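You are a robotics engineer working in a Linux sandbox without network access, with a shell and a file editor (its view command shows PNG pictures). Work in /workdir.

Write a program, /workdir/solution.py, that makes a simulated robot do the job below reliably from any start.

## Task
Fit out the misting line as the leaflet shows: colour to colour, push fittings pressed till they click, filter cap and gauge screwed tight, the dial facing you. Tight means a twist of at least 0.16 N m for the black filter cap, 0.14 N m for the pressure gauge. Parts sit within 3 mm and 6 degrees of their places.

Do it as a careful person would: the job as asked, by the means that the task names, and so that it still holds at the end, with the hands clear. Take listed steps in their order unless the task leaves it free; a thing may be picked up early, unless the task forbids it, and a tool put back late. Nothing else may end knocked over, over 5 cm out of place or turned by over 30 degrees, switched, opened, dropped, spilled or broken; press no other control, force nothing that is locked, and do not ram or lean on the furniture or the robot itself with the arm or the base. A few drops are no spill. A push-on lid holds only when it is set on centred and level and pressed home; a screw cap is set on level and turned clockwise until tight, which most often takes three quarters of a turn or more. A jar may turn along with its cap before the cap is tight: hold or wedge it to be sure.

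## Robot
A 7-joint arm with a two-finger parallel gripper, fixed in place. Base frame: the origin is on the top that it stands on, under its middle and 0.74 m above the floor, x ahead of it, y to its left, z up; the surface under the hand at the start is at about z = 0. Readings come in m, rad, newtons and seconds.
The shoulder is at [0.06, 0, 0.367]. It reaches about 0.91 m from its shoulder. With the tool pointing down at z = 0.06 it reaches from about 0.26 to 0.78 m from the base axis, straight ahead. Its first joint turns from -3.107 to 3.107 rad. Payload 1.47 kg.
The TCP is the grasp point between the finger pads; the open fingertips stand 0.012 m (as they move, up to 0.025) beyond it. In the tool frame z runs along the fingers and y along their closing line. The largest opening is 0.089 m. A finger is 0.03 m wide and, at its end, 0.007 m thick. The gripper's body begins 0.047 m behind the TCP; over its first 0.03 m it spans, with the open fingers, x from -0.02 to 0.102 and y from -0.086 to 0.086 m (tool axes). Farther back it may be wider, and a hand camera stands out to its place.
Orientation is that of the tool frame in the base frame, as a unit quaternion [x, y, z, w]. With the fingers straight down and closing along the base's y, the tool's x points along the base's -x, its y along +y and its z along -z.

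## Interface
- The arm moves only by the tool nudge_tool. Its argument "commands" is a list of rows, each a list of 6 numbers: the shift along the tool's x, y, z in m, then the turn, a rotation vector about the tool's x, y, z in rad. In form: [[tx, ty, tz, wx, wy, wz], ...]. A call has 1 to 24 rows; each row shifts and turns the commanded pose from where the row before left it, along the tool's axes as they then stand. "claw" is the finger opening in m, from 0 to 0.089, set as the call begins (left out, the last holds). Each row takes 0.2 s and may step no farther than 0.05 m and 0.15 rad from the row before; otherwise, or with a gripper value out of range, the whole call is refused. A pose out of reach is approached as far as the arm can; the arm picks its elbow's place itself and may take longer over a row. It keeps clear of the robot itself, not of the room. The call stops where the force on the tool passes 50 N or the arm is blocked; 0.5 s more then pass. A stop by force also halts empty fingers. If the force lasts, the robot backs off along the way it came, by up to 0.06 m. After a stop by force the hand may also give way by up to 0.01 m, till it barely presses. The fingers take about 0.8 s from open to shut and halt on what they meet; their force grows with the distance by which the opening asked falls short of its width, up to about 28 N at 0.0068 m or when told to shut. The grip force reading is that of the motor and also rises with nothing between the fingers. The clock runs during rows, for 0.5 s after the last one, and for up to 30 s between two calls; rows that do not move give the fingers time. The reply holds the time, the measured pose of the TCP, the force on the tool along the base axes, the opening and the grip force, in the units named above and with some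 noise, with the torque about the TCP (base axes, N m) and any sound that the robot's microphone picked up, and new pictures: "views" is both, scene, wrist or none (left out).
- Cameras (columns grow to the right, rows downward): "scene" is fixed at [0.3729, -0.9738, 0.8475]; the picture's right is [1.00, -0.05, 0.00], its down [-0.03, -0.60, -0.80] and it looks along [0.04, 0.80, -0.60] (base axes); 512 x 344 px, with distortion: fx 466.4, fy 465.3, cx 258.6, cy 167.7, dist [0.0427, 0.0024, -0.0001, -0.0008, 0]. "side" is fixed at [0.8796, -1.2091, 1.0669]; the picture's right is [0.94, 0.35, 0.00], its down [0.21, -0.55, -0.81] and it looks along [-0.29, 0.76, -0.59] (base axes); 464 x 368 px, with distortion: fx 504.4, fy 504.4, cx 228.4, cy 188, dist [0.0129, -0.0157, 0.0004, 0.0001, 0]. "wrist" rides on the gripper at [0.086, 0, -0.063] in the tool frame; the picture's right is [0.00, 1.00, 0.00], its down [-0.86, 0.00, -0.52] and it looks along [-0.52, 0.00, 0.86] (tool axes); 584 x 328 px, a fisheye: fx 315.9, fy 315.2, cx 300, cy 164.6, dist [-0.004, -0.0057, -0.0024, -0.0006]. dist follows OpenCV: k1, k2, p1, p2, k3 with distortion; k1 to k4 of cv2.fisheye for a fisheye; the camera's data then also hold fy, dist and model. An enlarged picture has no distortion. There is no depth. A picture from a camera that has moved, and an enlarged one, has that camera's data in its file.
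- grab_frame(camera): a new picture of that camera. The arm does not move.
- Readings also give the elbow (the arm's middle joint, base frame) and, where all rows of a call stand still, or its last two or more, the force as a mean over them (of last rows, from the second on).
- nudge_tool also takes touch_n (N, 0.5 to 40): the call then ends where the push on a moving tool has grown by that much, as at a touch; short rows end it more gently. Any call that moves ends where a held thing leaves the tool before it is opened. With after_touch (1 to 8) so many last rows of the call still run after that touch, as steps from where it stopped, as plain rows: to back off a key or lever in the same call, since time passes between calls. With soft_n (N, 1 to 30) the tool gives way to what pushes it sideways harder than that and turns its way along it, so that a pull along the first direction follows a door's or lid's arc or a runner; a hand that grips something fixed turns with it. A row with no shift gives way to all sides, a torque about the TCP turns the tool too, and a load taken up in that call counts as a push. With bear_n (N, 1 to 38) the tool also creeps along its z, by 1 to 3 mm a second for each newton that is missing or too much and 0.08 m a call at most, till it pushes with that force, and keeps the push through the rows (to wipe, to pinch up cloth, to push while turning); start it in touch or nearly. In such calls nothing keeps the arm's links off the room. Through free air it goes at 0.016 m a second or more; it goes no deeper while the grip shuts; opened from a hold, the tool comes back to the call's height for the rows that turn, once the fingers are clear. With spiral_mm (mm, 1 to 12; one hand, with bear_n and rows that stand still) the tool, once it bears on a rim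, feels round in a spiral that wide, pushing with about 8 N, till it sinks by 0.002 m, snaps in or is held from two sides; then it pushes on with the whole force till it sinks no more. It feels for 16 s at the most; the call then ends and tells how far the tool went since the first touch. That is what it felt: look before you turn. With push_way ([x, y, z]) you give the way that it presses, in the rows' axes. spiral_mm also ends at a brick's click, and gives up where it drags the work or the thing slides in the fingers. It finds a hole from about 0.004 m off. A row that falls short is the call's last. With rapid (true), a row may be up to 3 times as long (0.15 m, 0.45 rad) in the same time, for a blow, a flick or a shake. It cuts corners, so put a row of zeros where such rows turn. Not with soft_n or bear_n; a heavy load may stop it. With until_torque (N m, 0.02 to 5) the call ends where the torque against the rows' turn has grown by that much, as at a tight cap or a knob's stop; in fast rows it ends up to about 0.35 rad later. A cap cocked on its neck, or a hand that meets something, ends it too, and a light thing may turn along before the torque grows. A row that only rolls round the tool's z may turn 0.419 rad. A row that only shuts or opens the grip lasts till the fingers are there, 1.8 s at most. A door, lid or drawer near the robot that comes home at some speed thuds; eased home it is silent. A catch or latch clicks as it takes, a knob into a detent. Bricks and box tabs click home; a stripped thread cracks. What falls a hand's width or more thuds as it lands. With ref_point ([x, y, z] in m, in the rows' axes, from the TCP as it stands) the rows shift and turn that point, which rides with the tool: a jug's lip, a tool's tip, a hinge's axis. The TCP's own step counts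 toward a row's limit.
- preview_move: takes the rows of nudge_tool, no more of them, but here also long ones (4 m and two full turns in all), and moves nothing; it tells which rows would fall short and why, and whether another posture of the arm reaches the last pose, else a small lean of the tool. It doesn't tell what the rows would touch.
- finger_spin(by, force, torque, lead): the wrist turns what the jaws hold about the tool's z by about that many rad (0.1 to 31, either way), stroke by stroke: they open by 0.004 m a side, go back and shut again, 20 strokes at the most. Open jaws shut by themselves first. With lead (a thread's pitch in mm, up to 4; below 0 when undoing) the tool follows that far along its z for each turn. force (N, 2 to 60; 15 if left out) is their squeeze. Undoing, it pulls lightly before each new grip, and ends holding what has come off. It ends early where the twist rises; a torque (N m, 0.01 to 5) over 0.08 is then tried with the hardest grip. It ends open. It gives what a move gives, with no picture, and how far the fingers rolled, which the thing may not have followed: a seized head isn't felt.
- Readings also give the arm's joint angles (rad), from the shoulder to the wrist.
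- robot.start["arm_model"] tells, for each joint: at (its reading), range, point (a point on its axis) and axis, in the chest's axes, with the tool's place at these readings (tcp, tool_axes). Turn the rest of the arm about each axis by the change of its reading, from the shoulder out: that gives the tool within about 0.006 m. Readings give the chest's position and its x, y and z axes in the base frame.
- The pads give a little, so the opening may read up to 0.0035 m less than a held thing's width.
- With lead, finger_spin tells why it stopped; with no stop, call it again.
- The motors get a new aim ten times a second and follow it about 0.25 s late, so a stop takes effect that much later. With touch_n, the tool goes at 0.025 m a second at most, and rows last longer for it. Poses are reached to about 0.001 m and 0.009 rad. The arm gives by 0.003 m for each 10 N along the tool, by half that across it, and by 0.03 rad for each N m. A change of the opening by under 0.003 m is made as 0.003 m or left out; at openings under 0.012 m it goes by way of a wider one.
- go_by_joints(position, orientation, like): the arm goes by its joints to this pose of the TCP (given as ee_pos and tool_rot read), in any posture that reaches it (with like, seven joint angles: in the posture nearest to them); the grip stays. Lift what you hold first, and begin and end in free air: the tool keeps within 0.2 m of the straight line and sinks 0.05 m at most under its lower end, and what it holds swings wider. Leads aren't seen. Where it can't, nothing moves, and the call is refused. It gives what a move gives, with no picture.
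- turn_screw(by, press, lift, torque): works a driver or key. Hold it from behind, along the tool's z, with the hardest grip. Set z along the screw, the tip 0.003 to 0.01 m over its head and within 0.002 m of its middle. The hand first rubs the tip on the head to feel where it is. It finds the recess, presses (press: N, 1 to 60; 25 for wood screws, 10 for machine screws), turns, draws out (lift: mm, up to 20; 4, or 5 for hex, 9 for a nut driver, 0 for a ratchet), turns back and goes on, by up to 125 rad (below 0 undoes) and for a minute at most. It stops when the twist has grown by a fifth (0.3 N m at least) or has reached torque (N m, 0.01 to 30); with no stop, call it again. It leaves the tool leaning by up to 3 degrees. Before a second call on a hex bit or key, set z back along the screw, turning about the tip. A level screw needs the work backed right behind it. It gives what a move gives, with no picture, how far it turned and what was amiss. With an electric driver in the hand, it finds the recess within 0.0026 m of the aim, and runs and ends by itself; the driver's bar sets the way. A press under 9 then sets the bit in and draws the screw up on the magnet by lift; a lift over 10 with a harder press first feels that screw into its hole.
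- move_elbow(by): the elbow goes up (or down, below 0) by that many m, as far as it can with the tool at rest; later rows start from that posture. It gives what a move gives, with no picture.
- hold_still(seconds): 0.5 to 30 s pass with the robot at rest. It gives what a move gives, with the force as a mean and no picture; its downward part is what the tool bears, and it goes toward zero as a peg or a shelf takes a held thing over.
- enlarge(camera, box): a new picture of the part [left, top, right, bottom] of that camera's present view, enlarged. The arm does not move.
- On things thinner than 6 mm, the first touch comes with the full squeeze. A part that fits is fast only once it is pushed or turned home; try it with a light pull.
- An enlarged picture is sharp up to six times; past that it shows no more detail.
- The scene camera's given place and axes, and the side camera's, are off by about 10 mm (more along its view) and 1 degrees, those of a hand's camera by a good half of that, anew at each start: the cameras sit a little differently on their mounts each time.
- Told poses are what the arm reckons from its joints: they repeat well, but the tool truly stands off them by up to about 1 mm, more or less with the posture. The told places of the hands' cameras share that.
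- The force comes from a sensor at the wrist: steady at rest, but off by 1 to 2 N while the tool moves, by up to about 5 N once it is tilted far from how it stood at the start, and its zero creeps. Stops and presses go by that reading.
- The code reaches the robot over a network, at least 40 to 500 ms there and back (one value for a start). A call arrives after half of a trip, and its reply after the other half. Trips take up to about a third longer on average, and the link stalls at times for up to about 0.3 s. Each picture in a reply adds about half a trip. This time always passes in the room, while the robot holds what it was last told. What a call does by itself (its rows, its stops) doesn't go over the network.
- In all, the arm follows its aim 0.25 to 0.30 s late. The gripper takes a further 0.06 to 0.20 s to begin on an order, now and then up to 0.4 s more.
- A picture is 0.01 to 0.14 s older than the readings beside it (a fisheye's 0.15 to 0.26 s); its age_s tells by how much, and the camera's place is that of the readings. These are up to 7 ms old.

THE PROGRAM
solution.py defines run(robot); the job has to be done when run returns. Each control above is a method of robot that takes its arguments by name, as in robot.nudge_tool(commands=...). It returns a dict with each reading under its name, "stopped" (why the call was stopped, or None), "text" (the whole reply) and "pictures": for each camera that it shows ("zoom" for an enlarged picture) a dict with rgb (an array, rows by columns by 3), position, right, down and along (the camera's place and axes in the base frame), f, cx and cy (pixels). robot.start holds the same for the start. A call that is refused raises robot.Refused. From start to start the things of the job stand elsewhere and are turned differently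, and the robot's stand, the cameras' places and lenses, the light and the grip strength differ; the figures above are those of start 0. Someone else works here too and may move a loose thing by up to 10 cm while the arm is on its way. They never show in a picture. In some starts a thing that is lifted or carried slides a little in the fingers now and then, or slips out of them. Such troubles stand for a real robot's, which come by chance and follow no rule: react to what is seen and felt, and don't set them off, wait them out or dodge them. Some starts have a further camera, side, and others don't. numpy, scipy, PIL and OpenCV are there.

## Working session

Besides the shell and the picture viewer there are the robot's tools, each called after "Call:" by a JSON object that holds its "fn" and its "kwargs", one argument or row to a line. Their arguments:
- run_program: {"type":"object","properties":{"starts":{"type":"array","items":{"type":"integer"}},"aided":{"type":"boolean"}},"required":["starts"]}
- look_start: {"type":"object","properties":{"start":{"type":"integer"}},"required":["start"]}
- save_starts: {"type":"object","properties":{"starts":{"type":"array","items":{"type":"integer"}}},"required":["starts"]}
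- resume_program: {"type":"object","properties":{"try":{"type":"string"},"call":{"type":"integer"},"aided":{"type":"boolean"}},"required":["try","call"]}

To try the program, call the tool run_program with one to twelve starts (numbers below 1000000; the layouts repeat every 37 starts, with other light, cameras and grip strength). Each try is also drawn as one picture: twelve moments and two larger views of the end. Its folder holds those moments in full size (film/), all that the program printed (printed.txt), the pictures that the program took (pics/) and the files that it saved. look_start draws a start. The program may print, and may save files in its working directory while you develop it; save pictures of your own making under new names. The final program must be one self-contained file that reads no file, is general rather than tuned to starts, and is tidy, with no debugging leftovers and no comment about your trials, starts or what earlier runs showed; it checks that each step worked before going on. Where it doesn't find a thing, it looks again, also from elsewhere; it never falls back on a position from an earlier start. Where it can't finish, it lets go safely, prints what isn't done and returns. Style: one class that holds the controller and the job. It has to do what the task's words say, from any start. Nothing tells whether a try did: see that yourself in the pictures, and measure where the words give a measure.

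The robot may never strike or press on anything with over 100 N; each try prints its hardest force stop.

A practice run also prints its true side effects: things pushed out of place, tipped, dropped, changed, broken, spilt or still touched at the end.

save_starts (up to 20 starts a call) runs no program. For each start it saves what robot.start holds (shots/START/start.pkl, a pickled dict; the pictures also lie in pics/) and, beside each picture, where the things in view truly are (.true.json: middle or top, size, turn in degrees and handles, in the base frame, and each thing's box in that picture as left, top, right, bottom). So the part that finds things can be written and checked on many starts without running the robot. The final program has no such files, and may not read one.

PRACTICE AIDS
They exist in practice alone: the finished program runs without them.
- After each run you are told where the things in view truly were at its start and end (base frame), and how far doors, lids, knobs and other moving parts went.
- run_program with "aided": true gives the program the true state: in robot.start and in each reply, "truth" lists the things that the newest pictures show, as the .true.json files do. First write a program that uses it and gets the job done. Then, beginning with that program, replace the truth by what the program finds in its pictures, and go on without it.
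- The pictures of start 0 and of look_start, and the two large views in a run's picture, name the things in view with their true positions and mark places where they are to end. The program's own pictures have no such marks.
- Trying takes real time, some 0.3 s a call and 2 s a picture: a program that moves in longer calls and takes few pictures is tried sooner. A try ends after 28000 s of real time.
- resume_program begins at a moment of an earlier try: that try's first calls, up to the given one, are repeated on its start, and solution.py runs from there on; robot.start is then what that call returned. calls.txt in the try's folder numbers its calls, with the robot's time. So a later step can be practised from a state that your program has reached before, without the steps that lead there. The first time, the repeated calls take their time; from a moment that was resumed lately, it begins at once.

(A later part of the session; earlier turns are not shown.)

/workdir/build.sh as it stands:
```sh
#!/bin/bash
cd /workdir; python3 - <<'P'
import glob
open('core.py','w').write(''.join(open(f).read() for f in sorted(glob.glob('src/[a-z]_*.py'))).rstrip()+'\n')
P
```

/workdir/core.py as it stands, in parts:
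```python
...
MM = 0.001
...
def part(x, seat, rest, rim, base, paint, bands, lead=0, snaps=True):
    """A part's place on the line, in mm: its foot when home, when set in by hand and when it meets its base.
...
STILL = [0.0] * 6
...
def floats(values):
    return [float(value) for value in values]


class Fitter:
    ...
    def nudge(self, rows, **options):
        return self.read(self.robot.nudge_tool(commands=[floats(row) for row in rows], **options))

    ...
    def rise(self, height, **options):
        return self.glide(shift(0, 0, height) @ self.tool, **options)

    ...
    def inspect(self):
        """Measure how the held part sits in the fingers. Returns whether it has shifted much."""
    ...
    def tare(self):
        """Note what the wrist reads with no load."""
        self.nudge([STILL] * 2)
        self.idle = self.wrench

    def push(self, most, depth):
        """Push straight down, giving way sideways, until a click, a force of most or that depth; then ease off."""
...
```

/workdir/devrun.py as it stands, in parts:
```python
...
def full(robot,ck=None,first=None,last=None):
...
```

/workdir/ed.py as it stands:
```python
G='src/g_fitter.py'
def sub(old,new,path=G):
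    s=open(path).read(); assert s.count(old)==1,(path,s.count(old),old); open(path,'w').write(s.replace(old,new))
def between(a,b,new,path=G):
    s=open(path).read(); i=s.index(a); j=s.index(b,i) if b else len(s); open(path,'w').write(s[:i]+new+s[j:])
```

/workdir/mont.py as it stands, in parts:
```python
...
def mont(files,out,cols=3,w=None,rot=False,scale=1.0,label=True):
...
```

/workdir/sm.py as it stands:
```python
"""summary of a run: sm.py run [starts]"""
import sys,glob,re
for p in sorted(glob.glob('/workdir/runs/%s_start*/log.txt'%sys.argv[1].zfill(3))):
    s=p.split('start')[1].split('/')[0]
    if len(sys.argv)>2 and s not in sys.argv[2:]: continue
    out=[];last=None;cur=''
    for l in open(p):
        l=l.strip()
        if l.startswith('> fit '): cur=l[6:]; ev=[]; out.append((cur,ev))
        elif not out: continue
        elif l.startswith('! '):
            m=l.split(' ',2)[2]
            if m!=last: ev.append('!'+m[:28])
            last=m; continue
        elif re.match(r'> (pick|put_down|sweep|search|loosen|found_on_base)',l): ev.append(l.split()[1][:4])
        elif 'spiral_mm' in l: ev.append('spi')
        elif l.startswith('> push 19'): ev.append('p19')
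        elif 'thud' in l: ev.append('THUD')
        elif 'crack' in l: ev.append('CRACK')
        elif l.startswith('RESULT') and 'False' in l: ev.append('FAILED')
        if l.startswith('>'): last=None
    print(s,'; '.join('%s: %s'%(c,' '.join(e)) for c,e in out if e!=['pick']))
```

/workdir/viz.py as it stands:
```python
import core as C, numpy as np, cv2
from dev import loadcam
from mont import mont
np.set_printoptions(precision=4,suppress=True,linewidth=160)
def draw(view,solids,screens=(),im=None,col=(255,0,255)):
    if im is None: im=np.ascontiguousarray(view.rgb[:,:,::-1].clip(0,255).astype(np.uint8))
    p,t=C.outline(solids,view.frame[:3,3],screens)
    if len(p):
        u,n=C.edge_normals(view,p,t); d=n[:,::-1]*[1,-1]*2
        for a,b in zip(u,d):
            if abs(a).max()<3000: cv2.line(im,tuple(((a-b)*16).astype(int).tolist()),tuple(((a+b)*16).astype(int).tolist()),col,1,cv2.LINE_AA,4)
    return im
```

```bash
cd /workdir && python3 sm.py 029 0 11 31 | cut -c1-900; grep -h "^= in" runs/029_start{0,11,31}/log.txt | grep nozzle | tr '\n' ';'; echo; python3 lv.py 029 0 '> set_in blue nozzle' 62
```

```text
0 gauge: pick put_ pick loos; bung: pick spi p19; blue riser: pick p19; blue nozzle: pick spi p19 !it doesn't go in spi p19 !it doesn't go in put_ !it needs a new grip pick p19; yellow nozzle: pick spi p19 !it doesn't go in spi p19 !it doesn't go in put_ !it needs a new grip pick spi p19; green nozzle: pick spi p19
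11 gauge: pick put_ pick loos; knob: pick p19; bung: pick p19; blue riser: pick p19; blue nozzle: pick p19; yellow nozzle: pick spi p19 !it doesn't go in p19; green nozzle: pick p19
31 screen: pick spi !it doesn't go in !it has shifted in the finger; gauge: pick spi loos; bung: pick p19; blue valve: pick p19; green valve: pick !it has slipped out of the fi sear pick; blue nozzle: pick !there is no room for the fin pick put_ pick p19 !it doesn't go in p19 !it doesn't go in put_ THUD !it has slipped out of the fi sear pick spi p19; yellow nozzle: !there is no room for the fin swee !it had to be slid out into t sear swee !it had to be slid out into t sear pick p19; green nozzle: pick p19
= in 1.6 blue nozzle 7;= in 4.3 blue nozzle 19;= in 1.3 blue nozzle 7;= in 3.6 blue nozzle 19;= in 2.5 blue nozzle 7;= in 5.2 blue nozzle 19;= in 1.3 yellow nozzle 7;= in 4.4 yellow nozzle 19;= in 1.6 yellow nozzle 7;= in 3.9 yellow nozzle 19;= in 1.1 yellow nozzle 7;= in 4.3 yellow nozzle 19;= in 1.8 green nozzle 7;= in 4.7 green nozzle 19;= in 2.1 blue nozzle 7;= in 8.8 blue nozzle 19;= in 1.6 yellow nozzle 7;= in 4.2 yellow nozzle 19;= in 2.0 yellow nozzle 7;= in 4.4 yellow nozzle 19;= in 2.2 green nozzle 7;= in 8.4 green nozzle 19;= in 2.2 blue nozzle 7;= in 3.6 blue nozzle 19;= in 2.2 blue nozzle 7;= in 3.1 blue nozzle 19;= in 1.8 blue nozzle 7;= in 4.6 blue nozzle 19;= in 2.4 yellow nozzle 7;= in 8.9 yellow nozzle 19;= in 2.8 green nozzle 7;= in 8.9 green nozzle 19;
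> set_in blue nozzle
> present blue nozzle
#941 n {[0.3,-0.2,-120]} [591.7 -59.4 178.4] F [0.5,-0.4,-0.8] op17.9
#942 J [514.  -1.6 263.8] F [0.3,-1.0,-1.5] op17.9
#943 J [428.2  6.3 391. ] F [0.9,0.2,-1.2] op17.9
#944 J [399.1 21.6 268.2] F [0.3,-0.1,-1.7] op17.9
#945 n {[79.7,-0.9,0.5]} [397.5 21.2 188.6] F [0.7,-0.1,-1.6] op17.9
> sight_base blue nozzle
#946 n {[-0.1,-23.1,9.6]} [374.2 11.6 188.9] F [0.6,-0.1,-1.8] op17.9
fit blue valve m0.79 s0.93 [397.4  2.4 116.1] [0. 0. 1.]
#948 n {[0.5,46.4,-0.1]} [421.1 11.9 188.6] F [0.6,0.1,-1.6] op17.9
fit blue valve m0.82 s0.95 [397.3  2.6 116.2] [0. 0. 1.]
#950 n {t5,[2.6,-23.7,-9.5]} [397.1 21.9 185.8] F [0.8,0.0,-1.8] op17.9
fit blue nozzle m0.80 s0.94 [396.9  2.4 170.6] [-0.00 0.   1.  ]
#952 n {t5,[6.9,0.4,0.4]} [397.4 20.6 179. ] F [0.7,-0.1,-1.8] op17.9
fit blue nozzle m0.81 s0.93 [396.9  1.2 163.8] [-0.00 0.00 1.  ]
#954 n {t5,[4.1,0.1,-0.9]} [397.5 21.7 175.1] F [0.5,-0.3,-1.5] op17.9
#955 n {t5,[3.2,0,0.2]} [397.6 21.8 171.7] F [0.8,0.0,-1.7] op17.9
#956 n {t5,[2.3,-0.1,0.3]} [397.3 21.9 169.9] F [0.7,0.0,-1.7] op17.9
#957 n {[still]} [397.2 21.9 169.9] F [0.72,0.03,-1.65] op17.9
> push 7 0.01
#958 n {t2,[14,-0.1,0]} [397.3 21.5 167.3] F [0.7,0.0,-0.3] op17.9 STOP
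#959 n {[1,0,0]} [397.3 21.5 167. ] F [0.73,-0.04,1.19] op17.9
#960 n {[1,0,0]} [397.8 21.4 166.4] F [0.57,0.18,2.5] op17.9
#961 n {[1,0,0]} [397.9 21.4 166.1] F [0.31,0.3,4.16] op17.9
#962 n {[1,-0.1,0]} [397.6 21.4 165.7] F [-0.02,0.54,6.23] op17.9
#963 n {[-2.2,-0.1,-0.1]} [397.6 21.2 166.3] F [0.48,0.03,0.94] op17.9
= in 1.6 blue nozzle 7
#964 n {bear_n: 9,spiral_mm: 2,[still]} [397.5 21.5 165.2] F [0.46,0.76,6.14] op17.9 {the tool went since the first touch: [-0.00,0.00,-0.00]}
#965 n {[still]} [397.4 21.5 165.2] F [-0.5,-0.45,8.33] op17.9
> push 19 0.00
#966 n {[1,-0.2,0.1]} [397.9 21.5 165.1] F [-0.34,-0.25,10.18] op17.9
#967 n {[1,-0.2,0]} [397.9 21.5 165.1] F [-0.29,-0.24,10.2] op17.9
#968 n {[1,-0.1,0]} [397.7 21.5 164.8] F [0.55,-0.26,12.34] op17.9
#969 n {[1,0,0]} [397.9 21.4 164.6] F [-0.08,0.47,15.99] op17.9
#970 n {[1,-0.1,-0.1]} [397.8 21.6 163.5] F [0.32,0.62,16.91] op17.9
#971 n {[1,-0.1,-0.1]} [397.8 21.6 163.3] F [0.32,0.78,18.89] op17.9
#972 n {[-5.8,-0.1,0]} [397.3 21.8 163.6] F [2.11,-1.38,2.27] op17.9
= in 4.3 blue nozzle 19
fit blue nozzle m0.76 s0.82 [397.3  1.8 149.6] [-0.00 0.00 1.  ]
#974 n {[-24,0,0]} [397.4 22.9 186.5] F [0.4,0.0,-1.8] op17.9
! set_in it doesnt go in
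> set_in blue nozzle
> present blue nozzle
#975 n {[-80,0,-0.2]} [397.3 22.7 267.2] F [0.4,-0.1,-1.8] op17.9
#976 J [398.6 22.5 268. ] F [0.2,0.0,-1.8] op17.9
#977 n {[80.3,0,0.7]} [398.8 21.9 187.1] F [0.6,-0.3,-1.6] op17.9
> sight_base blue nozzle
#978 n {[-0.1,-23.1,9.5]} [375.6 12.4 187.3] F [0.7,-0.1,-1.6] op17.9
fit blue valve m0.77 s0.91 [397.6  2.3 115.9] [0. 0. 1.]
#980 n {[0.2,46.3,0.2]} [422.6 12. 187.2] F [0.3,-0.1,-1.7] op17.9
fit blue valve m0.81 s0.95 [397.3  2.6 115.8] [0. 0. 1.]
#982 n {t5,[2.6,-25,-10.5]} [396.7 22.8 184.7] F [0.6,-0.3,-1.5] op17.9
fit blue nozzle m0.81 s0.93 [396.5  3.2 169.6] [-0.00 -0.00 1.  ]
#984 n {t5,[6.4,0.8,0.9]} [397.7 21.7 178.6] F [0.4,-0.2,-1.5] op17.9
fit blue nozzle m0.81 s0.93 [397.6  2.4 163.3] [-0.00 -0.00 1.  ]
#986 n {t5,[4.2,-0.2,-0.1]} [398.  21.6 174.4] F [0.5,-0.1,-1.5] op17.9
#987 n {t5,[3,-0.5,-0.2]} [396.8 22.6 171.1] F [0.5,-0.2,-1.3] op17.9
#988 n {t5,[2.2,0.7,0.8]} [397.8 21.8 168.5] F [0.7,-0.1,-1.5] op17.9
#989 n {[still]} [397.7 21.8 168.6] F [0.65,-0.08,-1.55] op17.9
> push 7 0.01
#990 n {t2,[13.2,0,0.1]} [397.5 21.7 167.3] F [0.8,-0.2,-0.7] op17.9 STOP
```

```bash
cd /workdir && python3 lv.py 029 31 'thud' -26; python3 lv.py 029 31 'thud' 22
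```

```text
= in 2.2 blue nozzle 7
> push 19 0.00
#1153 n {[0.4,0,0.9]} [430.2 261.5 173.3] F [-1.82,0.92,2.9] op17.6
#1154 n {[0.5,0.1,0.9]} [430.1 261.8 173.2] F [-1.84,0.43,4.5] op17.6
#1155 n {[0.6,0.1,0.8]} [430.3 261.7 173.1] F [-3.02,1.07,6.46] op17.6
#1156 n {[0.5,0.3,0.9]} [430.2 261.8 173.1] F [-2.92,0.68,8.13] op17.6
#1157 n {[0.5,0.3,0.8]} [430.4 262. 173.2] F [-3.56,0.2,10.17] op17.6
#1158 n {[0.6,0.4,0.8]} [430.5 262. 173.1] F [-4.44,-0.3,12.39] op17.6
#1159 n {[0.7,0.5,0.8]} [430.3 261.9 173.1] F [-3.54,0.6,13.42] op17.6
#1160 n {[0.5,0.4,0.8]} [430.3 261.9 173. ] F [-3.93,0.49,15.36] op17.6
#1161 n {[0.6,0.4,0.8]} [430.1 262. 172.9] F [-3.61,-0.03,16.96] op17.6
#1162 n {[-2.8,0.2,-4.6]} [429. 261.7 172.4] F [0.01,1.72,5.75] op17.6
= in 3.1 blue nozzle 19
fit blue nozzle m0.54 s0.83 [429.3 281.6 150.6] [-0.00 -0.00 1.  ]
#1164 n {[-12.6,-0.5,-20.4]} [426.4 260.7 192.3] F [-1.1,0.7,-2.2] op17.6
! set_in it doesnt go in
> set_in blue nozzle
> layovers blue nozzle
> put_down
#1165 n {[-10.3,-0.3,-17.1]} [426.9 260.9 212.5] F [-1.1,0.8,-1.8] op17.6
#1166 J [451. 274.8 260.2] F [-1.6,1.2,-2.8] op17.6
#1167 J [467.8 265.1 309.2] F [-1.1,1.0,-2.5] op17.6
#1168 J [476.7 234.2 357.3] F [-1.1,0.5,-2.5] op17.6
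#1169 J [494.6 195.6 296.3] F [-1.1,0.8,-2.4] op17.6
#1170 J [500.8 157.1 236.4] F [-1.4,0.6,-2.7] op17.6
#1171 J [496. 125.1 183.5] F [-1.4,0.5,-3.1] op 0.0 the held thing left the tool; the commanded pose is now the measured one {heard: thud}
#1171 J [496. 125.1 183.5] F [-1.4,0.5,-3.1] op 0.0 the held thing left the tool; the commanded pose is now the measured one {heard: thud}
! travel it has slipped out of the fingers
! put_down it has slipped out of the fingers
! set_in it has slipped out of the fingers
> search
> look_at 0.35
#1172 J [530.3 102.3 251.8] F [-0.4,0.4,-1.5] op 0.0
#1173 n {[0.3,-0.1,0]} [530.2 102.7 251.8] F [-0.8,0.3,-1.6] op 0.0
> identify
fit blue nozzle m0.91 s0.88 [438.3 148.9  9. ] [-0.14 0.99  0.  ]
> fetch blue nozzle
> examine blue nozzle
> look_at 0.24 0.45
#1176 J [411.3 169.4 175.2] F [-0.5,0.2,-0.4] op 0.0
#1177 n {[-2.1,-0.2,20.4]} [411.1 169.1 153.5] F [-0.9,0.1,-0.6] op 0.0
fit blue nozzle m0.92 s0.92 [438.7 148.8  9. ] [-0.14 0.99 -0. ]
> look_at 0.24 0.45
#1179 n {[2,0,-19.9]} [411.7 168.8 173.6] F [-0.7,0.2,-0.5] op 0.0
#1180 J [426. 180.3 173.6] F [-0.4,0.1,-0.7] op 0.0
#1181 J [441.3 188.4 174.4] F [-0.8,0.1,-0.7] op 0.0
#1182 n {[-1.5,0,19.7]} [441.9 189.3 155.1] F [-0.8,0.9,-0.6] op 0.0
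fit blue nozzle m0.85 s0.93 [438.2 148.6  9. ] [-0.13 0.99  0.  ]
```

```bash
cd /workdir && python3 lv.py 029 31 '> set_in screen' 60 | grep -v "^#.* J "
```

```text
> set_in screen
> present screen
#86 n {[0,0,-120]} [440.4 215. 229.7] F [0.1,-0.3,-0.9] op29.6
#88 n {[-0.5,-0.5,59.8]} [234. 283.3 175.2] F [0.0,-0.4,-0.8] op29.6
> sight_base screen
#89 n {[-9.5,-23.1,-0.2]} [224.2 306.2 175.1] F [0.1,-0.5,-0.4] op29.6
fit bowl m0.94 s0.90 [234.7 282.1  0.4] [0. 0. 1.]
#91 n {[0.2,46,0.2]} [224.9 260.2 174.9] F [0.1,-0.2,-0.3] op29.6
fit bowl m0.93 s0.87 [234.5 282.2  0.4] [0. 0. 1.]
#93 n {t5,[10,-22.4,2]} [234.9 282.6 172.9] F [0.1,-0.7,-0.5] op29.6
fit screen m0.86 s0.90 [235.1 282.4 94. ] [-0. 0. 1.]
#95 n {t5,[-0.2,-0.1,7.2]} [235.3 282.5 166.3] F [-0.1,-0.2,-0.4] op29.6
fit screen m0.86 s0.91 [235.1 282.7 87. ] [-0. 0. 1.]
#97 n {t5,[-0.6,-0.2,4.6]} [233.9 282.3 161.1] F [0.3,-0.5,-0.3] op29.6
#98 n {t5,[0.8,-0.3,2.4]} [235.3 283.1 159.1] F [0.3,-0.9,-0.8] op29.6
#99 n {t5,[-0.6,0.5,2.9]} [235.1 282.1 155.7] F [0.3,-0.5,-0.5] op29.6
#100 n {[still]} [235.1 282.2 155.8] F [0.34,-0.48,-0.48] op29.6
> push 7 0.05
#101 n {t2,[0,-0.2,35.1]} [234.4 282.1 119.6] F [0.1,-0.6,-0.4] op29.1
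#102 n {t2,[0,-0.1,22]} [234.7 282.9 104.6] F [0.4,-0.3,-0.2] op29.1 STOP
#103 n {[0,0,1]} [234.6 282.4 104.6] F [0.2,0.34,2.17] op29.1
#104 n {[0,-0.1,1]} [234.8 282.6 104.6] F [-0.43,-1.18,5.89] op29.1
#105 n {[-0.1,0.1,1]} [234.9 282.8 104.6] F [-0.97,-2.03,8.74] op29.1
#106 n {[-0.2,0.2,-2.6]} [234.8 282.1 104.8] F [-0.03,0.22,2.44] op29.1
= in 49.9 screen 7
#107 n {bear_n: 9,spiral_mm: 2,[still]} [234.4 281.5 104.5] F [-0.67,-0.61,7.46] op29.1 {the tool went since the first touch: [-0.00,-0.00,-0.00]}
#108 n {[still]} [234.3 281.5 104.5] F [2.35,1.46,7.74] op29.1
#109 n {[0.7,0,-68]} [232.3 279.7 169.2] F [0.0,-0.5,-0.6] op29.6
! set_in it doesnt go in
> set_in screen
> present screen
#110 n {[-0.1,0.4,-60]} [232.7 279.5 229.5] F [0.0,-0.5,-0.7] op29.6
#112 n {[-0.4,-0.6,59.7]} [233.5 282.7 175.2] F [0.3,-0.4,-0.3] op29.6
> sight_base screen
#113 n {[-9.5,-23.1,-0.1]} [224.4 306. 175. ] F [-0.1,-0.3,-0.6] op29.6
fit bowl m0.90 s0.87 [234.7 282.  0.5] [0. 0. 1.]
#115 n {[-0.6,46.4,0.1]} [223.7 259.9 175.1] F [0.0,-0.1,-0.5] op29.6
fit bowl m0.89 s0.85 [234.7 282.5  0.3] [0. 0. 1.]
#117 n {t5,[11.5,-23,1.7]} [235.1 282.6 173.2] F [0.1,-0.4,-0.4] op29.6
fit screen m0.85 s0.89 [237.8 285.7 90.6] [-0.04 -0.05  0.99]
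! present it has shifted in the fingers
! set_in it has shifted in the fingers
> set_in screen
> present screen
#119 n {[-0.1,0.5,-60]} [234.9 282. 233.9] F [0.2,0.0,-0.6] op29.6
#121 n {[2.2,-3.9,60]} [234.5 283.8 177.7] F [-0.1,-0.6,-0.2] op29.6
> sight_base screen
#122 n {[-9.5,-23.1,-0.9]} [225.3 307.6 178.1] F [-0.2,-0.6,-0.4] op29.6
fit bowl m0.91 s0.87 [234.7 282.1  0.5] [0. 0. 1.]
#124 n {[-0.4,46.8,2.9]} [224.8 260.5 177.6] F [-0.2,-0.1,-0.3] op29.6
fit bowl m0.94 s0.89 [234.7 282.3  0.5] [0. 0. 1.]
#126 n {t5,[10.6,-23.2,-0.5]} [235.5 283.8 176.7] F [-0.1,-0.2,-0.4] op29.6
fit screen m0.85 s0.89 [235. 282.4 93.9] [-0.00 -0.00 1.  ]
#128 n {t5,[0.2,-0.3,7.3]} [235.7 284. 169.6] F [0.1,-0.4,-0.2] op29.6
fit screen m0.85 s0.89 [235.4 282.7 86.8] [-0.00 -0.00 1.  ]
#130 n {t5,[-0.2,0.1,4.2]} [235.5 282.9 165.4] F [0.1,-0.3,-0.2] op29.6
#131 n {t5,[0,-0.9,2.9]} [234.8 284.2 162.2] F [-0.1,-0.4,-0.2] op29.6
```

```bash
cd /workdir && python3 - <<'E'
from ed import *
between("        deep = part.rest + 2.5 * MM\n","            self.rise(part.travel + 0.015)",'''        deep = part.rest + 2.5 * MM
        started = part.travel - 3.2 * MM if part.snaps else deep
        self.tare()
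        self.push(7, self.proud(name) + 3 * MM)
        if self.proud(name) > started + 1.2 * MM * part.snaps:
            self.nudge([STILL] * 3, bear_n=9, spiral_mm=2, push_way=floats(-self.tool[2, :3]))
            self.nudge([STILL] * 2)
        for force, enough in ((19, deep), (27, started)):
            if part.snaps and not self.clicks and self.proud(name) > enough:
                self.push(force, self.proud(name) - part.rest + MM)
                self.inspect()
        proud, upright = self.proud(name), (self.tool @ held.frame)[2, 2] > 0.985
        if not self.clicks and not (upright and -2.5 * MM < proud < started):
''')
E
./build.sh; sed -i "s/elif l.startswith('> push 19'): ev.append('p19')/elif re.match('> push (19|27)',l): ev.append('p'+l[7:9])/" sm.py
cat > solution.py <<'E'
import sys; sys.path.insert(0,'/workdir')
from devrun import *
def run(robot): full(robot)
E
```

```text
(no output)
```

Call:
{"fn": "run_program", "kwargs": {
  "starts": [12,35,21,19,23,1],
  "aided": true
}}

```text
start 12: the program ran to its end; ended at 1834 s after 1243 calls; force stops 0; side effects: none; picture: runs/031_start12/film.png
truly, at the start (base frame, m): filter screen middle [0.365, 0.327, 0.033], turned 10.0 degrees; black filter cap middle [0.305, 0.283, 0.016], turned -121.0 degrees; pressure gauge middle [0.334, 0.015, 0.022], turned -141.0 degrees; red tap knob middle [0.16, 0.342, 0.013], turned 43.0 degrees; white bung middle [0.294, -0.046, 0.013], turned 12.0 degrees; blue riser middle [0.417, 0.182, 0.046], turned -46.0 degrees; yellow riser middle [0.452, 0.146, 0.056], turned -46.0 degrees; green riser middle [0.383, 0.218, 0.066], turned -46.0 degrees; blue check valve middle [0.433, 0.05, 0.013], turned 97.0 degrees; yellow check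 valve middle [0.306, -0.121, 0.013], turned -90.0 degrees; green check valve middle [0.34, -0.082, 0.013], turned 131.0 degrees; blue mist nozzle middle [0.77, -0.009, 0.009], turned -37.0 degrees; yellow mist nozzle middle [0.526, 0.003, 0.009], turned 35.0 degrees; green mist nozzle middle [0.538, -0.142, 0.009], turned 80.0 degrees; misting leaflet middle [0.588, 0.305, 0.133], turned -45.0 degrees; riser holder middle [0.445, 0.153, 0.011], turned -46.0 degrees
truly, at the end (base frame, m): filter screen middle [0.225, 0.175, 0.055], turned -115.0 degrees; black filter cap middle [0.225, 0.175, 0.079], turned -135.0 degrees; pressure gauge middle [0.317, 0.083, 0.089], turned -45.0 degrees; red tap knob middle [0.271, 0.129, 0.071], turned 77.0 degrees; white bung middle [0.476, -0.076, 0.068], turned -107.0 degrees; blue riser middle [0.363, 0.037, 0.09], turned -76.0 degrees; yellow riser middle [0.402, -0.001, 0.1], turned -76.0 degrees; green riser middle [0.441, -0.04, 0.11], turned -76.0 degrees; blue check valve middle [0.363, 0.037, 0.135], turned 147.0 degrees; yellow check valve middle [0.402, -0.001, 0.155], turned 45.0 degrees; green check valve middle [0.441, -0.04, 0.175], turned -74.0 degrees; blue mist nozzle middle [0.363, 0.037, 0.16], turned 90.0 degrees; yellow mist nozzle middle [0.402, -0.001, 0.18], turned -122.0 degrees; green mist nozzle middle [0.441, -0.04, 0.2], turned -60.0 degrees; riser holder middle [0.445, 0.154, 0.011], turned -46.0 degrees
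LEFT []
real 1856 robot 1591 calls 1235

start 35: the program ran to its end; ended at 1226 s after 706 calls; force stops 0; side effects: none; picture: runs/031_start35/film.png
truly, at the start (base frame, m): filter screen middle [0.422, -0.037, 0.033], turned 158.0 degrees; black filter cap middle [0.298, 0.099, 0.016], turned 99.0 degrees; pressure gauge middle [0.304, -0.37, 0.014], turned -112.0 degrees; red tap knob middle [0.421, -0.156, 0.013], turned -14.0 degrees; white bung middle [0.13, -0.145, 0.013], turned -171.0 degrees; blue riser middle [0.344, -0.17, 0.046], turned -88.0 degrees; yellow riser middle [0.345, -0.22, 0.056], turned -88.0 degrees; green riser middle [0.342, -0.12, 0.066], turned -88.0 degrees; blue check valve middle [0.088, -0.305, 0.013], turned 103.0 degrees; yellow check valve middle [0.435, -0.377, 0.013], turned -5.0 degrees; green check valve middle [0.415, -0.264, 0.013], turned -167.0 degrees; blue mist nozzle middle [0.337, -0.603, 0.009], turned -82.0 degrees; yellow mist nozzle middle [0.078, -0.434, 0.009], turned -43.0 degrees; green mist nozzle middle [0.378, -0.421, 0.009], turned -22.0 degrees; riser holder middle [0.345, -0.21, 0.011], turned -88.0 degrees; misting leaflet middle [0.582, -0.2, 0.133], turned -90.0 degrees
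truly, at the end (base frame, m): filter screen middle [0.233, -0.036, 0.055], turned 24.0 degrees; black filter cap middle [0.233, -0.035, 0.079], turned 38.0 degrees; pressure gauge middle [0.233, -0.165, 0.089], turned -91.0 degrees; red tap knob middle [0.233, -0.1, 0.071], turned 106.0 degrees; white bung middle [0.13, -0.145, 0.013], turned -171.0 degrees; blue riser middle [0.344, -0.17, 0.046], turned -88.0 degrees; yellow riser middle [0.345, -0.22, 0.056], turned -88.0 degrees; green riser middle [0.342, -0.12, 0.066], turned -88.0 degrees; blue check valve middle [0.088, -0.305, 0.013], turned 103.0 degrees; yellow check valve middle [0.435, -0.377, 0.013], turned -5.0 degrees; green check valve middle [0.415, -0.264, 0.013], turned -167.0 degrees; blue mist nozzle middle [0.337, -0.603, 0.009], turned -82.0 degrees; yellow mist nozzle middle [0.078, -0.434, 0.009], turned -43.0 degrees; green mist nozzle middle [0.378, -0.421, 0.009], turned -22.0 degrees; riser holder middle [0.345, -0.21, 0.011], turned -88.0 degrees; bung holder middle [0.198, 0.1, 0.01], turned -90.0 degrees
knob: it is not where it was
bung: it is not where it was
bung: it is not where it was
bung: it is not where it was
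bung: it is not where it was
bung: it is not where it was
bung: it is not where it was
bung: it is not where it was
bung: it is not where it was
bung: it is not where it was
bung: it is not where it was
bung: it is not where it was
bung: it is not where it was
LEFT ['bung']
real 1184 robot 937 calls 706

start 21: the program ran to its end; ended at 2364 s after 1312 calls; force stops 3, the hardest at 67 N; side effects: none; picture: runs/031_start21/film.png
truly, at the start (base frame, m): filter screen middle [0.229, 0.254, 0.033], turned 86.0 degrees; black filter cap middle [0.311, 0.363, 0.016], turned -1.0 degrees; pressure gauge middle [0.426, -0.166, 0.021], turned 116.0 degrees; red tap knob middle [0.128, 0.271, 0.013], turned 104.0 degrees; white bung middle [0.163, 0.35, 0.013], turned 135.0 degrees; blue riser middle [0.417, 0.096, 0.046], turned -57.0 degrees; yellow riser middle [0.444, 0.054, 0.056], turned -57.0 degrees; green riser middle [0.39, 0.139, 0.066], turned -57.0 degrees; blue check valve middle [0.687, -0.142, 0.013], turned 96.0 degrees; yellow check valve middle [0.279, -0.087, 0.013], turned -26.0 degrees; green check valve middle [0.212, -0.167, 0.013], turned 151.0 degrees; blue mist nozzle middle [0.28, -0.271, 0.009], turned 100.0 degrees; yellow mist nozzle middle [0.673, -0.245, 0.009], turned 58.0 degrees; green mist nozzle middle [0.515, -0.099, 0.009], turned 117.0 degrees; misting leaflet middle [0.584, 0.213, 0.133], turned -43.0 degrees; bung holder middle [0.069, 0.211, 0.01], turned -45.0 degrees
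truly, at the end (base frame, m): filter screen middle [0.19, 0.139, 0.055], turned -33.0 degrees; black filter cap middle [0.19, 0.14, 0.079], turned -31.0 degrees; pressure gauge middle [0.281, 0.048, 0.089], turned -46.0 degrees; red tap knob middle [0.235, 0.094, 0.071], turned 29.0 degrees; white bung middle [0.44, -0.111, 0.068], turned 45.0 degrees; blue riser middle [0.327, 0.002, 0.09], turned -73.0 degrees; yellow riser middle [0.366, -0.037, 0.1], turned -72.0 degrees; green riser middle [0.405, -0.076, 0.11], turned -93.0 degrees; blue check valve middle [0.327, 0.002, 0.135], turned 46.0 degrees; yellow check valve middle [0.366, -0.037, 0.155], turned -144.0 degrees; green check valve middle [0.405, -0.076, 0.175], turned -73.0 degrees; blue mist nozzle middle [0.327, 0.002, 0.16], turned 78.0 degrees; yellow mist nozzle middle [0.366, -0.037, 0.18], turned -134.0 degrees; green mist nozzle middle [0.405, -0.076, 0.2], turned -61.0 degrees; riser holder middle [0.438, 0.063, 0.011], turned -57.0 degrees; misting leaflet middle [0.584, 0.213, 0.133], turned -43.0 degrees
cap: it doesn't go in
cap: the arm was stopped on its way
cap: it doesn't go in
cap: the hand met something
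cap: the hand met something
cap: it needs a new grip
cap: the hand has no room to turn
blue nozzle: it is not where it was
LEFT []
real 2257 robot 2030 calls 1309

start 19: the program ran to its end; ended at 2005 s after 1265 calls; force stops 1, the hardest at 53 N; side effects: none; picture: runs/031_start19/film.png
truly, at the start (base frame, m): filter screen middle [0.336, 0.247, 0.033], turned 53.0 degrees; black filter cap middle [0.248, 0.148, 0.016], turned -142.0 degrees; pressure gauge middle [0.508, -0.127, 0.022], turned -141.0 degrees; red tap knob middle [0.256, 0.321, 0.013], turned 65.0 degrees; white bung middle [0.264, -0.057, 0.013], turned -118.0 degrees; blue riser middle [0.448, 0.095, 0.046], turned -39.0 degrees; yellow riser middle [0.486, 0.063, 0.056], turned -39.0 degrees; green riser middle [0.409, 0.127, 0.066], turned -39.0 degrees; blue check valve middle [0.379, -0.142, 0.013], turned 92.0 degrees; yellow check valve middle [0.608, -0.158, 0.013], turned -9.0 degrees; green check valve middle [0.686, -0.113, 0.013], turned 162.0 degrees; blue mist nozzle middle [0.434, -0.227, 0.009], turned 178.0 degrees; yellow mist nozzle middle [0.664, -0.301, 0.009], turned 134.0 degrees; green mist nozzle middle [0.551, -0.06, 0.009], turned 67.0 degrees; riser holder middle [0.479, 0.07, 0.011], turned -39.0 degrees; misting leaflet middle [0.659, 0.164, 0.133], turned -45.0 degrees
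truly, at the end (base frame, m): filter screen middle [0.295, 0.034, 0.055], turned -20.0 degrees; black filter cap middle [0.296, 0.034, 0.079], turned -143.0 degrees; pressure gauge middle [0.387, -0.058, 0.089], turned -45.0 degrees; red tap knob middle [0.342, -0.012, 0.071], turned 124.0 degrees; white bung middle [0.546, -0.217, 0.068], turned -28.0 degrees; blue riser middle [0.433, -0.104, 0.09], turned -70.0 degrees; yellow riser middle [0.472, -0.143, 0.1], turned -70.0 degrees; green riser middle [0.511, -0.182, 0.11], turned -97.0 degrees; blue check valve middle [0.433, -0.104, 0.135], turned 107.0 degrees; yellow check valve middle [0.472, -0.143, 0.155], turned -136.0 degrees; green check valve middle [0.511, -0.182, 0.175], turned -85.0 degrees; blue mist nozzle middle [0.433, -0.104, 0.16], turned 90.0 degrees; yellow mist nozzle middle [0.472, -0.143, 0.18], turned -135.0 degrees; green mist nozzle middle [0.511, -0.182, 0.2], turned -105.0 degrees; riser holder middle [0.479, 0.07, 0.011], turned -39.0 degrees
gauge: it has shifted in the fingers
gauge: it needs a new grip
green valve: it has slipped out of the fingers
LEFT []
real 1982 robot 1713 calls 1262

start 23: the program ran to its end; ended at 1926 s after 1180 calls; force stops 0; side effects: none; picture: runs/031_start23/film.png
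truly, at the start (base frame, m): filter screen middle [0.413, 0.262, 0.033], turned 162.0 degrees; black filter cap middle [0.519, 0.01, 0.016], turned 83.0 degrees; pressure gauge middle [0.294, 0.059, 0.022], turned -126.0 degrees; red tap knob middle [0.301, 0.349, 0.013], turned 63.0 degrees; white bung middle [0.173, 0.373, 0.013], turned 0.0 degrees; blue riser middle [0.338, 0.228, 0.046], turned -52.0 degrees; yellow riser middle [0.369, 0.188, 0.056], turned -52.0 degrees; green riser middle [0.307, 0.267, 0.066], turned -52.0 degrees; blue check valve middle [0.607, 0.037, 0.013], turned 80.0 degrees; yellow check valve middle [0.328, -0.07, 0.013], turned -128.0 degrees; green check valve middle [0.45, -0.225, 0.013], turned 105.0 degrees; blue mist nozzle middle [0.613, -0.116, 0.009], turned -60.0 degrees; yellow mist nozzle middle [0.616, -0.224, 0.009], turned 174.0 degrees; green mist nozzle middle [0.497, 0.101, 0.009], turned -142.0 degrees; riser holder middle [0.363, 0.196, 0.011], turned -52.0 degrees; misting leaflet middle [0.553, 0.341, 0.133], turned -45.0 degrees
truly, at the end (base frame, m): filter screen middle [0.189, 0.21, 0.055], turned -138.0 degrees; black filter cap middle [0.19, 0.211, 0.079], turned 115.0 degrees; pressure gauge middle [0.281, 0.119, 0.089], turned -45.0 degrees; red tap knob middle [0.235, 0.165, 0.071], turned 92.0 degrees; white bung middle [0.441, -0.04, 0.068], turned -91.0 degrees; blue riser middle [0.327, 0.073, 0.09], turned -81.0 degrees; yellow riser middle [0.366, 0.034, 0.1], turned -82.0 degrees; green riser middle [0.405, -0.005, 0.11], turned -99.0 degrees; blue check valve middle [0.327, 0.073, 0.135], turned 45.0 degrees; yellow check valve middle [0.366, 0.034, 0.155], turned -120.0 degrees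; green check valve middle [0.405, -0.005, 0.175], turned 0.0 degrees; blue mist nozzle middle [0.327, 0.073, 0.16], turned 88.0 degrees; yellow mist nozzle middle [0.366, 0.034, 0.18], turned -120.0 degrees; green mist nozzle middle [0.405, -0.005, 0.2], turned 0.0 degrees; riser holder middle [0.363, 0.196, 0.011], turned -52.0 degrees
cap: the hand has no room to turn
LEFT []
real 1845 robot 1618 calls 1178

start 1: the program ran to its end; ended at 2055 s after 1203 calls; force stops 0; side effects: none; picture: runs/031_start1/film.png
truly, at the start (base frame, m): filter screen middle [0.158, 0.383, 0.033], turned 122.0 degrees; black filter cap middle [0.228, 0.312, 0.016], turned -36.0 degrees; pressure gauge middle [0.566, 0.022, 0.01], turned -149.0 degrees; red tap knob middle [0.301, 0.418, 0.013], turned 114.0 degrees; white bung middle [0.195, 0.107, 0.013], turned -63.0 degrees; blue riser middle [0.384, 0.2, 0.046], turned -45.0 degrees; yellow riser middle [0.419, 0.165, 0.056], turned -45.0 degrees; green riser middle [0.349, 0.235, 0.066], turned -45.0 degrees; blue check valve middle [0.248, -0.035, 0.013], turned 119.0 degrees; yellow check valve middle [0.528, 0.154, 0.013], turned -164.0 degrees; green check valve middle [0.308, -0.137, 0.013], turned -123.0 degrees; blue mist nozzle middle [0.52, 0.05, 0.009], turned 74.0 degrees; yellow mist nozzle middle [0.414, 0.071, 0.009], turned -100.0 degrees; green mist nozzle middle [0.507, -0.051, 0.009], turned -102.0 degrees; riser holder middle [0.412, 0.172, 0.011], turned -45.0 degrees; misting leaflet middle [0.582, 0.298, 0.133], turned -45.0 degrees
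truly, at the end (base frame, m): filter screen middle [0.189, 0.211, 0.055], turned -163.0 degrees; black filter cap middle [0.19, 0.211, 0.079], turned -50.0 degrees; pressure gauge middle [0.281, 0.119, 0.089], turned -46.0 degrees; red tap knob middle [0.235, 0.165, 0.071], turned 131.0 degrees; white bung middle [0.44, -0.04, 0.067], turned -154.0 degrees; blue riser middle [0.327, 0.073, 0.09], turned -91.0 degrees; yellow riser middle [0.366, 0.034, 0.1], turned -76.0 degrees; green riser middle [0.405, -0.005, 0.11], turned -90.0 degrees; blue check valve middle [0.327, 0.073, 0.135], turned -47.0 degrees; yellow check valve middle [0.366, 0.034, 0.155], turned -120.0 degrees; green check valve middle [0.405, -0.005, 0.175], turned -60.0 degrees; blue mist nozzle middle [0.327, 0.073, 0.16], turned 90.0 degrees; yellow mist nozzle middle [0.366, 0.034, 0.18], turned -132.0 degrees; green mist nozzle middle [0.405, -0.005, 0.2], turned -91.0 degrees; riser holder middle [0.412, 0.172, 0.011], turned -45.0 degrees; misting leaflet middle [0.582, 0.298, 0.133], turned -45.0 degrees
cap: the hand has no room to turn
blue valve: it is not where it was
LEFT []
real 2012 robot 1772 calls 1202
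```

```bash
cd /workdir && python3 sm.py 031 | cut -c1-700; python3 lv.py 031 21 '> set_in cap' 100 | grep -v "^fit" | cut -c1-190
```

```text
1 cap: pick !the hand has no room to turn; gauge: pick loos; bung: pick p19; blue valve: pick !it is not where it was pick; blue nozzle: pick p19; yellow nozzle: pick put_ pick p19; green nozzle: pick put_ pick p19
12 gauge: pick put_ pick loos; bung: pick p19; blue valve: pick put_ pick; blue nozzle: pick spi p19; yellow nozzle: pick p19; green nozzle: pick p19
19 gauge: pick put_ !it has shifted in the finger put_ !it needs a new grip pick loos; bung: pick p19; blue valve: pick spi; green valve: pick THUD !it has slipped out of the fi sear pick put_ pick; blue nozzle: pick p19; yellow nozzle: pick p19; green nozzle: pick p19
21 cap: pick spi !it doesn't go in !the arm was stopped on its w spi !it doesn't go in put_ !the hand met something put_ !the hand met something put_ !it needs a new grip pick !the hand has no room to turn; gauge: pick loos; bung: pick p19; blue nozzle: pick !it is not where it was pick spi p19; yellow nozzle: pick spi p19; green nozzle: pick p19
23 cap: pick !the hand has no room to turn; gauge: pick put_ pick loos; bung: pick p19; blue valve: pick spi; blue nozzle: pick spi p19; yellow nozzle: pick spi p19; green nozzle: pick p19
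35 gauge: pick loos; knob: pick !it is not where it was pick; bung: pick !it is not where it was sear pick !it is not where it was sear pick !it is not where it was sear pick !it is not where it was sear pick !it is not where it was sear pick !it is not where it was sear pick !it is not where it was sear pick !it is not where it was sear pick !it is not where it was sear pick !it is not where it was sear pick !it is not where it was sear pick !it is not where it was FAILED
> set_in cap
> present cap
#153 n {[30.9,-0.1,-115.9]} [309.2 360.8 180.9] F [-0.3,-0.8,-0.4] op55.5
#154 J [320.1 453.6 273.3] F [-0.6,-0.7,-0.4] op55.5
#155 J [272.4 499.2 340.1] F [-0.3,-0.9,-0.1] op55.5
#156 J [237.7 473.7 354.9] F [-0.6,-0.7,-0.6] op55.5
#157 J [281. 398.2 357.5] F [-0.2,-0.5,-0.8] op55.5
#158 J [282.2 305.4 267.9] F [-0.6,-0.5,-0.1] op55.5
#159 J [249.6 214.8 207.6] F [-0.1,-0.9,-0.3] op55.5
#160 J [193.6 139.5 178.5] F [0.0,-0.9,-0.4] op55.5
#161 n {[-12.3,0.9,38.2]} [193.7 140.1 138.2] F [-0.5,-0.6,-0.5] op55.5
> sight_base cap
#162 n {[-18.8,15.3,-6.2]} [217.3 149.9 138.4] F [-0.2,-1.1,-0.8] op55.5
#164 n {[4.6,-35.4,2.2]} [203.2 116.6 138.1] F [0.3,-0.4,-0.8] op55.5
#166 n {t5,[13.9,19.8,6.1]} [193. 139.6 136.1] F [-0.1,-0.5,-0.4] op55.5
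#168 n {t5,[-3.3,0,9.7,-10,5,-4]} [193.2 139.4 125.5] F [-0.4,-0.5,-0.2] op55.5
#170 n {t5,[-1.7,0,5.4,9,-33,-1]} [193.4 140.2 120.5] F [-0.3,-0.6,-0.3] op55.5
#171 n {t5,[-0.9,-0.8,3.6]} [193.4 138.6 116.3] F [0.1,-0.5,-0.6] op55.5
#172 n {t5,[0,0.8,2]} [193.6 140. 114.3] F [-0.5,-0.5,-0.6] op55.5
#173 n {[still]} [193.5 139.9 114.4] F [-0.29,-0.44,-0.59] op55.5
> push 7 0.02
#174 n {t2,[-8.1,0.2,28.4]} [193.2 139.6 100. ] F [-0.1,-1.1,-0.6] op55.5 STOP
#175 n {[-0.3,-0.1,0.9]} [193.2 139.5 99.9] F [-0.51,-1.52,3.0] op55.5
#176 n {[-0.3,-0.2,1]} [193.2 139.5 99.9] F [-0.82,-2.02,6.03] op55.5
#177 n {[-0.3,-0.2,1]} [193.3 139.3 99.8] F [-1.31,-0.43,8.42] op55.5
#178 n {[0.8,0,-2.4]} [192. 139.4 99.5] F [-2.55,-0.91,-0.09] op55.5
= in 13.3 cap 7
#179 n {bear_n: 9,spiral_mm: 2,[still]} [192. 139.4 99.4] F [-0.6,-0.55,7.37] op55.5 {the tool went since the first touch: [0.0,0.0,-0.00]}
#180 n {[still]} [192. 139.4 99.4] F [-3.01,6.91,5.55] op55.5
#181 n {[11.1,-0.2,-38.4]} [190.9 139.5 99.6] F [-2.0,3.4,-5.3] op55.5 STOP the force on the tool passed its l
! set_in it doesnt go in
> set_in cap
> present cap
#182 n {[21.7,-1.5,-77]} [190.4 140. 100.2] F [-3.6,1.1,-2.7] op55.5 STOP the force on the tool passed its l
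#183 J [191.7 140.2 104.7] F [-0.6,-1.5,14.1] op55.2 the force on the tool passed its limit at 67 N (the readings are from after the stop); the commanded pose is now the 
! travel the arm was stopped on its way
! present the arm was stopped on its way
! set_in the arm was stopped on its way
> set_in cap
> present cap
#184 n {[21.1,-1.2,-77.2]} [189.5 139.6 182.7] F [-0.2,-0.9,-0.5] op55.5
#185 J [193.6 139.3 173.3] F [0.2,-0.9,-0.6] op55.5
#186 n {[-10.6,0.2,38.9]} [192.6 139.5 132.7] F [0.0,-0.7,-0.1] op55.5
> sight_base cap
#187 n {[-3,24.8,-1]} [201.5 162.7 132.6] F [-0.2,-0.8,-0.1] op55.5
#189 n {[-12.2,-44.5,-3.4]} [202.5 116.2 133.5] F [0.2,-0.8,-0.4] op55.5
#191 n {t5,[13.6,19.7,7.1]} [193.4 139.3 130.2] F [-0.3,-0.7,-0.6] op55.5
#193 n {t5,[0.6,-0.2,4.4,-11,-20,-5]} [191.9 139.2 125.9] F [0.0,-0.5,-0.7] op55.5
#195 n {t5,[-0.5,0.2,3.5,-12,-3,-6]} [191.6 140.2 122. ] F [-0.2,-0.8,-0.1] op55.5
#196 n {t5,[-0.8,-0.9,2.5]} [191.7 138.9 119.8] F [-0.3,-0.4,-0.5] op55.5
#197 n {t5,[-0.5,0.4,2.9]} [191.5 139.2 116.7] F [0.1,-0.4,-0.4] op55.5
#198 n {[still]} [191.5 139.3 116.7] F [0.06,-0.25,-0.26] op55.5
> push 7 0.02
#199 n {t2,[-7.5,-0.5,28.4]} [191.2 139.5 104. ] F [0.0,-0.7,0.2] op55.5 STOP
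#200 n {[-0.3,-0.1,1]} [191.3 139.5 104. ] F [-0.38,-0.77,3.44] op55.5
#201 n {[-0.2,-0.1,1]} [191.2 139.5 104. ] F [-0.81,-1.01,7.13] op55.5
#202 n {[0.6,-0.1,-2]} [191.3 139.5 104. ] F [-0.07,-0.73,0.29] op55.5
= in 11.4 cap 7
#203 n {bear_n: 9,spiral_mm: 2,[still]} [191.3 139.6 102. ] F [-2.33,-0.79,7.45] op55.5 {the tool went since the first touch: [-0.00,0.00,-0.00]}
#204 n {[still]} [191.3 139.7 102. ] F [-2.48,-2.23,8.12] op55.5
#205 n {[9.9,0.2,-38.8]} [191.9 139.4 139.5] F [0.4,-0.6,-0.6] op55.5
! set_in it doesnt go in
> set_in cap
> layovers cap
> put_down
#206 n {[9.9,0.2,-38.8]} [191.9 139.6 180.3] F [0.0,-0.6,-0.4] op55.5
#207 J [335.6 204.7 189.6] F [-0.4,-0.6,-0.4] op55.5
#208 J [504.2 81.6 212. ] F [-0.4,-1.1,-1.5] op55.5
#209 J [ 522.2 -147.  209.8] F [-0.2,-1.0,-0.4] op55.5
#210 J [ 404.6 -295.8 176.9] F [0.3,-0.3,-0.2] op55.5
#211 n {[-25.1,-1.2,96.1]} [ 404.9 -295.6  78.1] F [0.0,-0.4,-0.3] op55.5
#213 n {t5,[-11.8,0,47.4,8,-10,1]} [ 405.2 -297.  30.4] F [-0.1,-0.5,0.2] op55.5 STOP
! put_down the hand met something
! set_in the hand met something
> set_in cap
> layovers cap
> put_down
#214 n {[39.7,0.4,-155]} [ 405. -296.8 190.2] F [0.1,-0.5,-0.4] op55.5
#215 J [ 405.7 -296.1 176.5] F [0.1,-0.7,-0.3] op55.5
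#216 n {[-25.1,0.3,97]} [ 405.2 -296.6  75.5] F [0.1,-0.7,-0.5] op55.5
#218 n {t5,[-12.1,-0.4,45.4]} [ 404.8 -295.3  30.3] F [0.2,-1.0,0.4] op55.5 STOP
! put_down the hand met something
! set_in the hand met something
> set_in cap
> layovers cap
> put_down
#219 n {[39.7,0.4,-155]} [ 404.6 -295.3 190.2] F [-0.1,-0.7,-0.4] op55.5
#220 J [ 405.3 -296.  180.7] F [0.1,-1.1,-0.3] op55.5
#221 n {[-25.1,-0.2,97]} [ 404.5 -295.7  80. ] F [0.0,-1.4,-0.3] op55.5
```

```bash
cd /workdir && python3 lv.py 031 21 '> fetch cap' 150 | grep -E "^fit cap|^>|^!|claw" | cut -c1-150 | head -40; python3 - <<'E'
import glob; from mont import mont
fs=sorted(glob.glob('runs/031_start21/fit*_cap.jpg')); print([f.split('fit_')[1][:4] for f in fs])
fs=[f for f in fs if 145<int(f.split('fit_')[1][:4])<215]
mont(fs[:12],'v/a.png',4,scale=0.9)
E
```

```text
> fetch cap
> pick cap
#137 n {claw: 0.07,[still]} [190.3 140.7 133.2] F [-0.27,-0.71,-0.4] op70.8
fit cap m0.84 s0.87 [310.7 363.6 -0.2] [-0.00 0.00 1.  ]
#150 n {claw: 0.0,[still]} [308.7 360.8 30.4] F [-0.5,-0.71,0.34] op55.5
fit cap m0.60 s0.86 [310.3 363.7 30.1] [0.02 0.03 0.99]
> set_in cap
> present cap
> sight_base cap
fit cap m0.62 s0.82 [189. 139.8 109.2] [-0.00 0.01 1.  ]
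fit cap m0.64 s0.92 [188.7 140.5 101.1] [ 0.03 -0.01 0.99]
> push 7 0.02
! set_in it doesnt go in
> set_in cap
> present cap
! travel the arm was stopped on its way
! present the arm was stopped on its way
! set_in the arm was stopped on its way
> set_in cap
> present cap
> sight_base cap
fit cap m0.56 s0.68 [190. 139.5 102.5] [0.02 0.00 1.  ]
fit cap m0.61 s0.86 [189.3 139.2 98.2] [0.00 0.01 1.  ]
> push 7 0.02
! set_in it doesnt go in
> set_in cap
> layovers cap
> put_down
fit cap m0.74 s0.83 [ 406.5 -297.  51.8] [-0.00 0.01 1.  ]
! put_down the hand met something
! set_in the hand met something
> set_in cap
> layovers cap
> put_down
fit cap m0.74 s0.85 [ 406.8 -297.5  50. ] [ 0.00 -0.00 1.  ]
! put_down the hand met something
! set_in the hand met something
> set_in cap
> layovers cap
> put_down
['0055', '0145', '0152', '0167', '0169', '0192', '0194', '0212', '0217', '0222', '0232', '0232', '0238', '0245', '0245', '0251', '0261', '0261', '0263', '0263']
```

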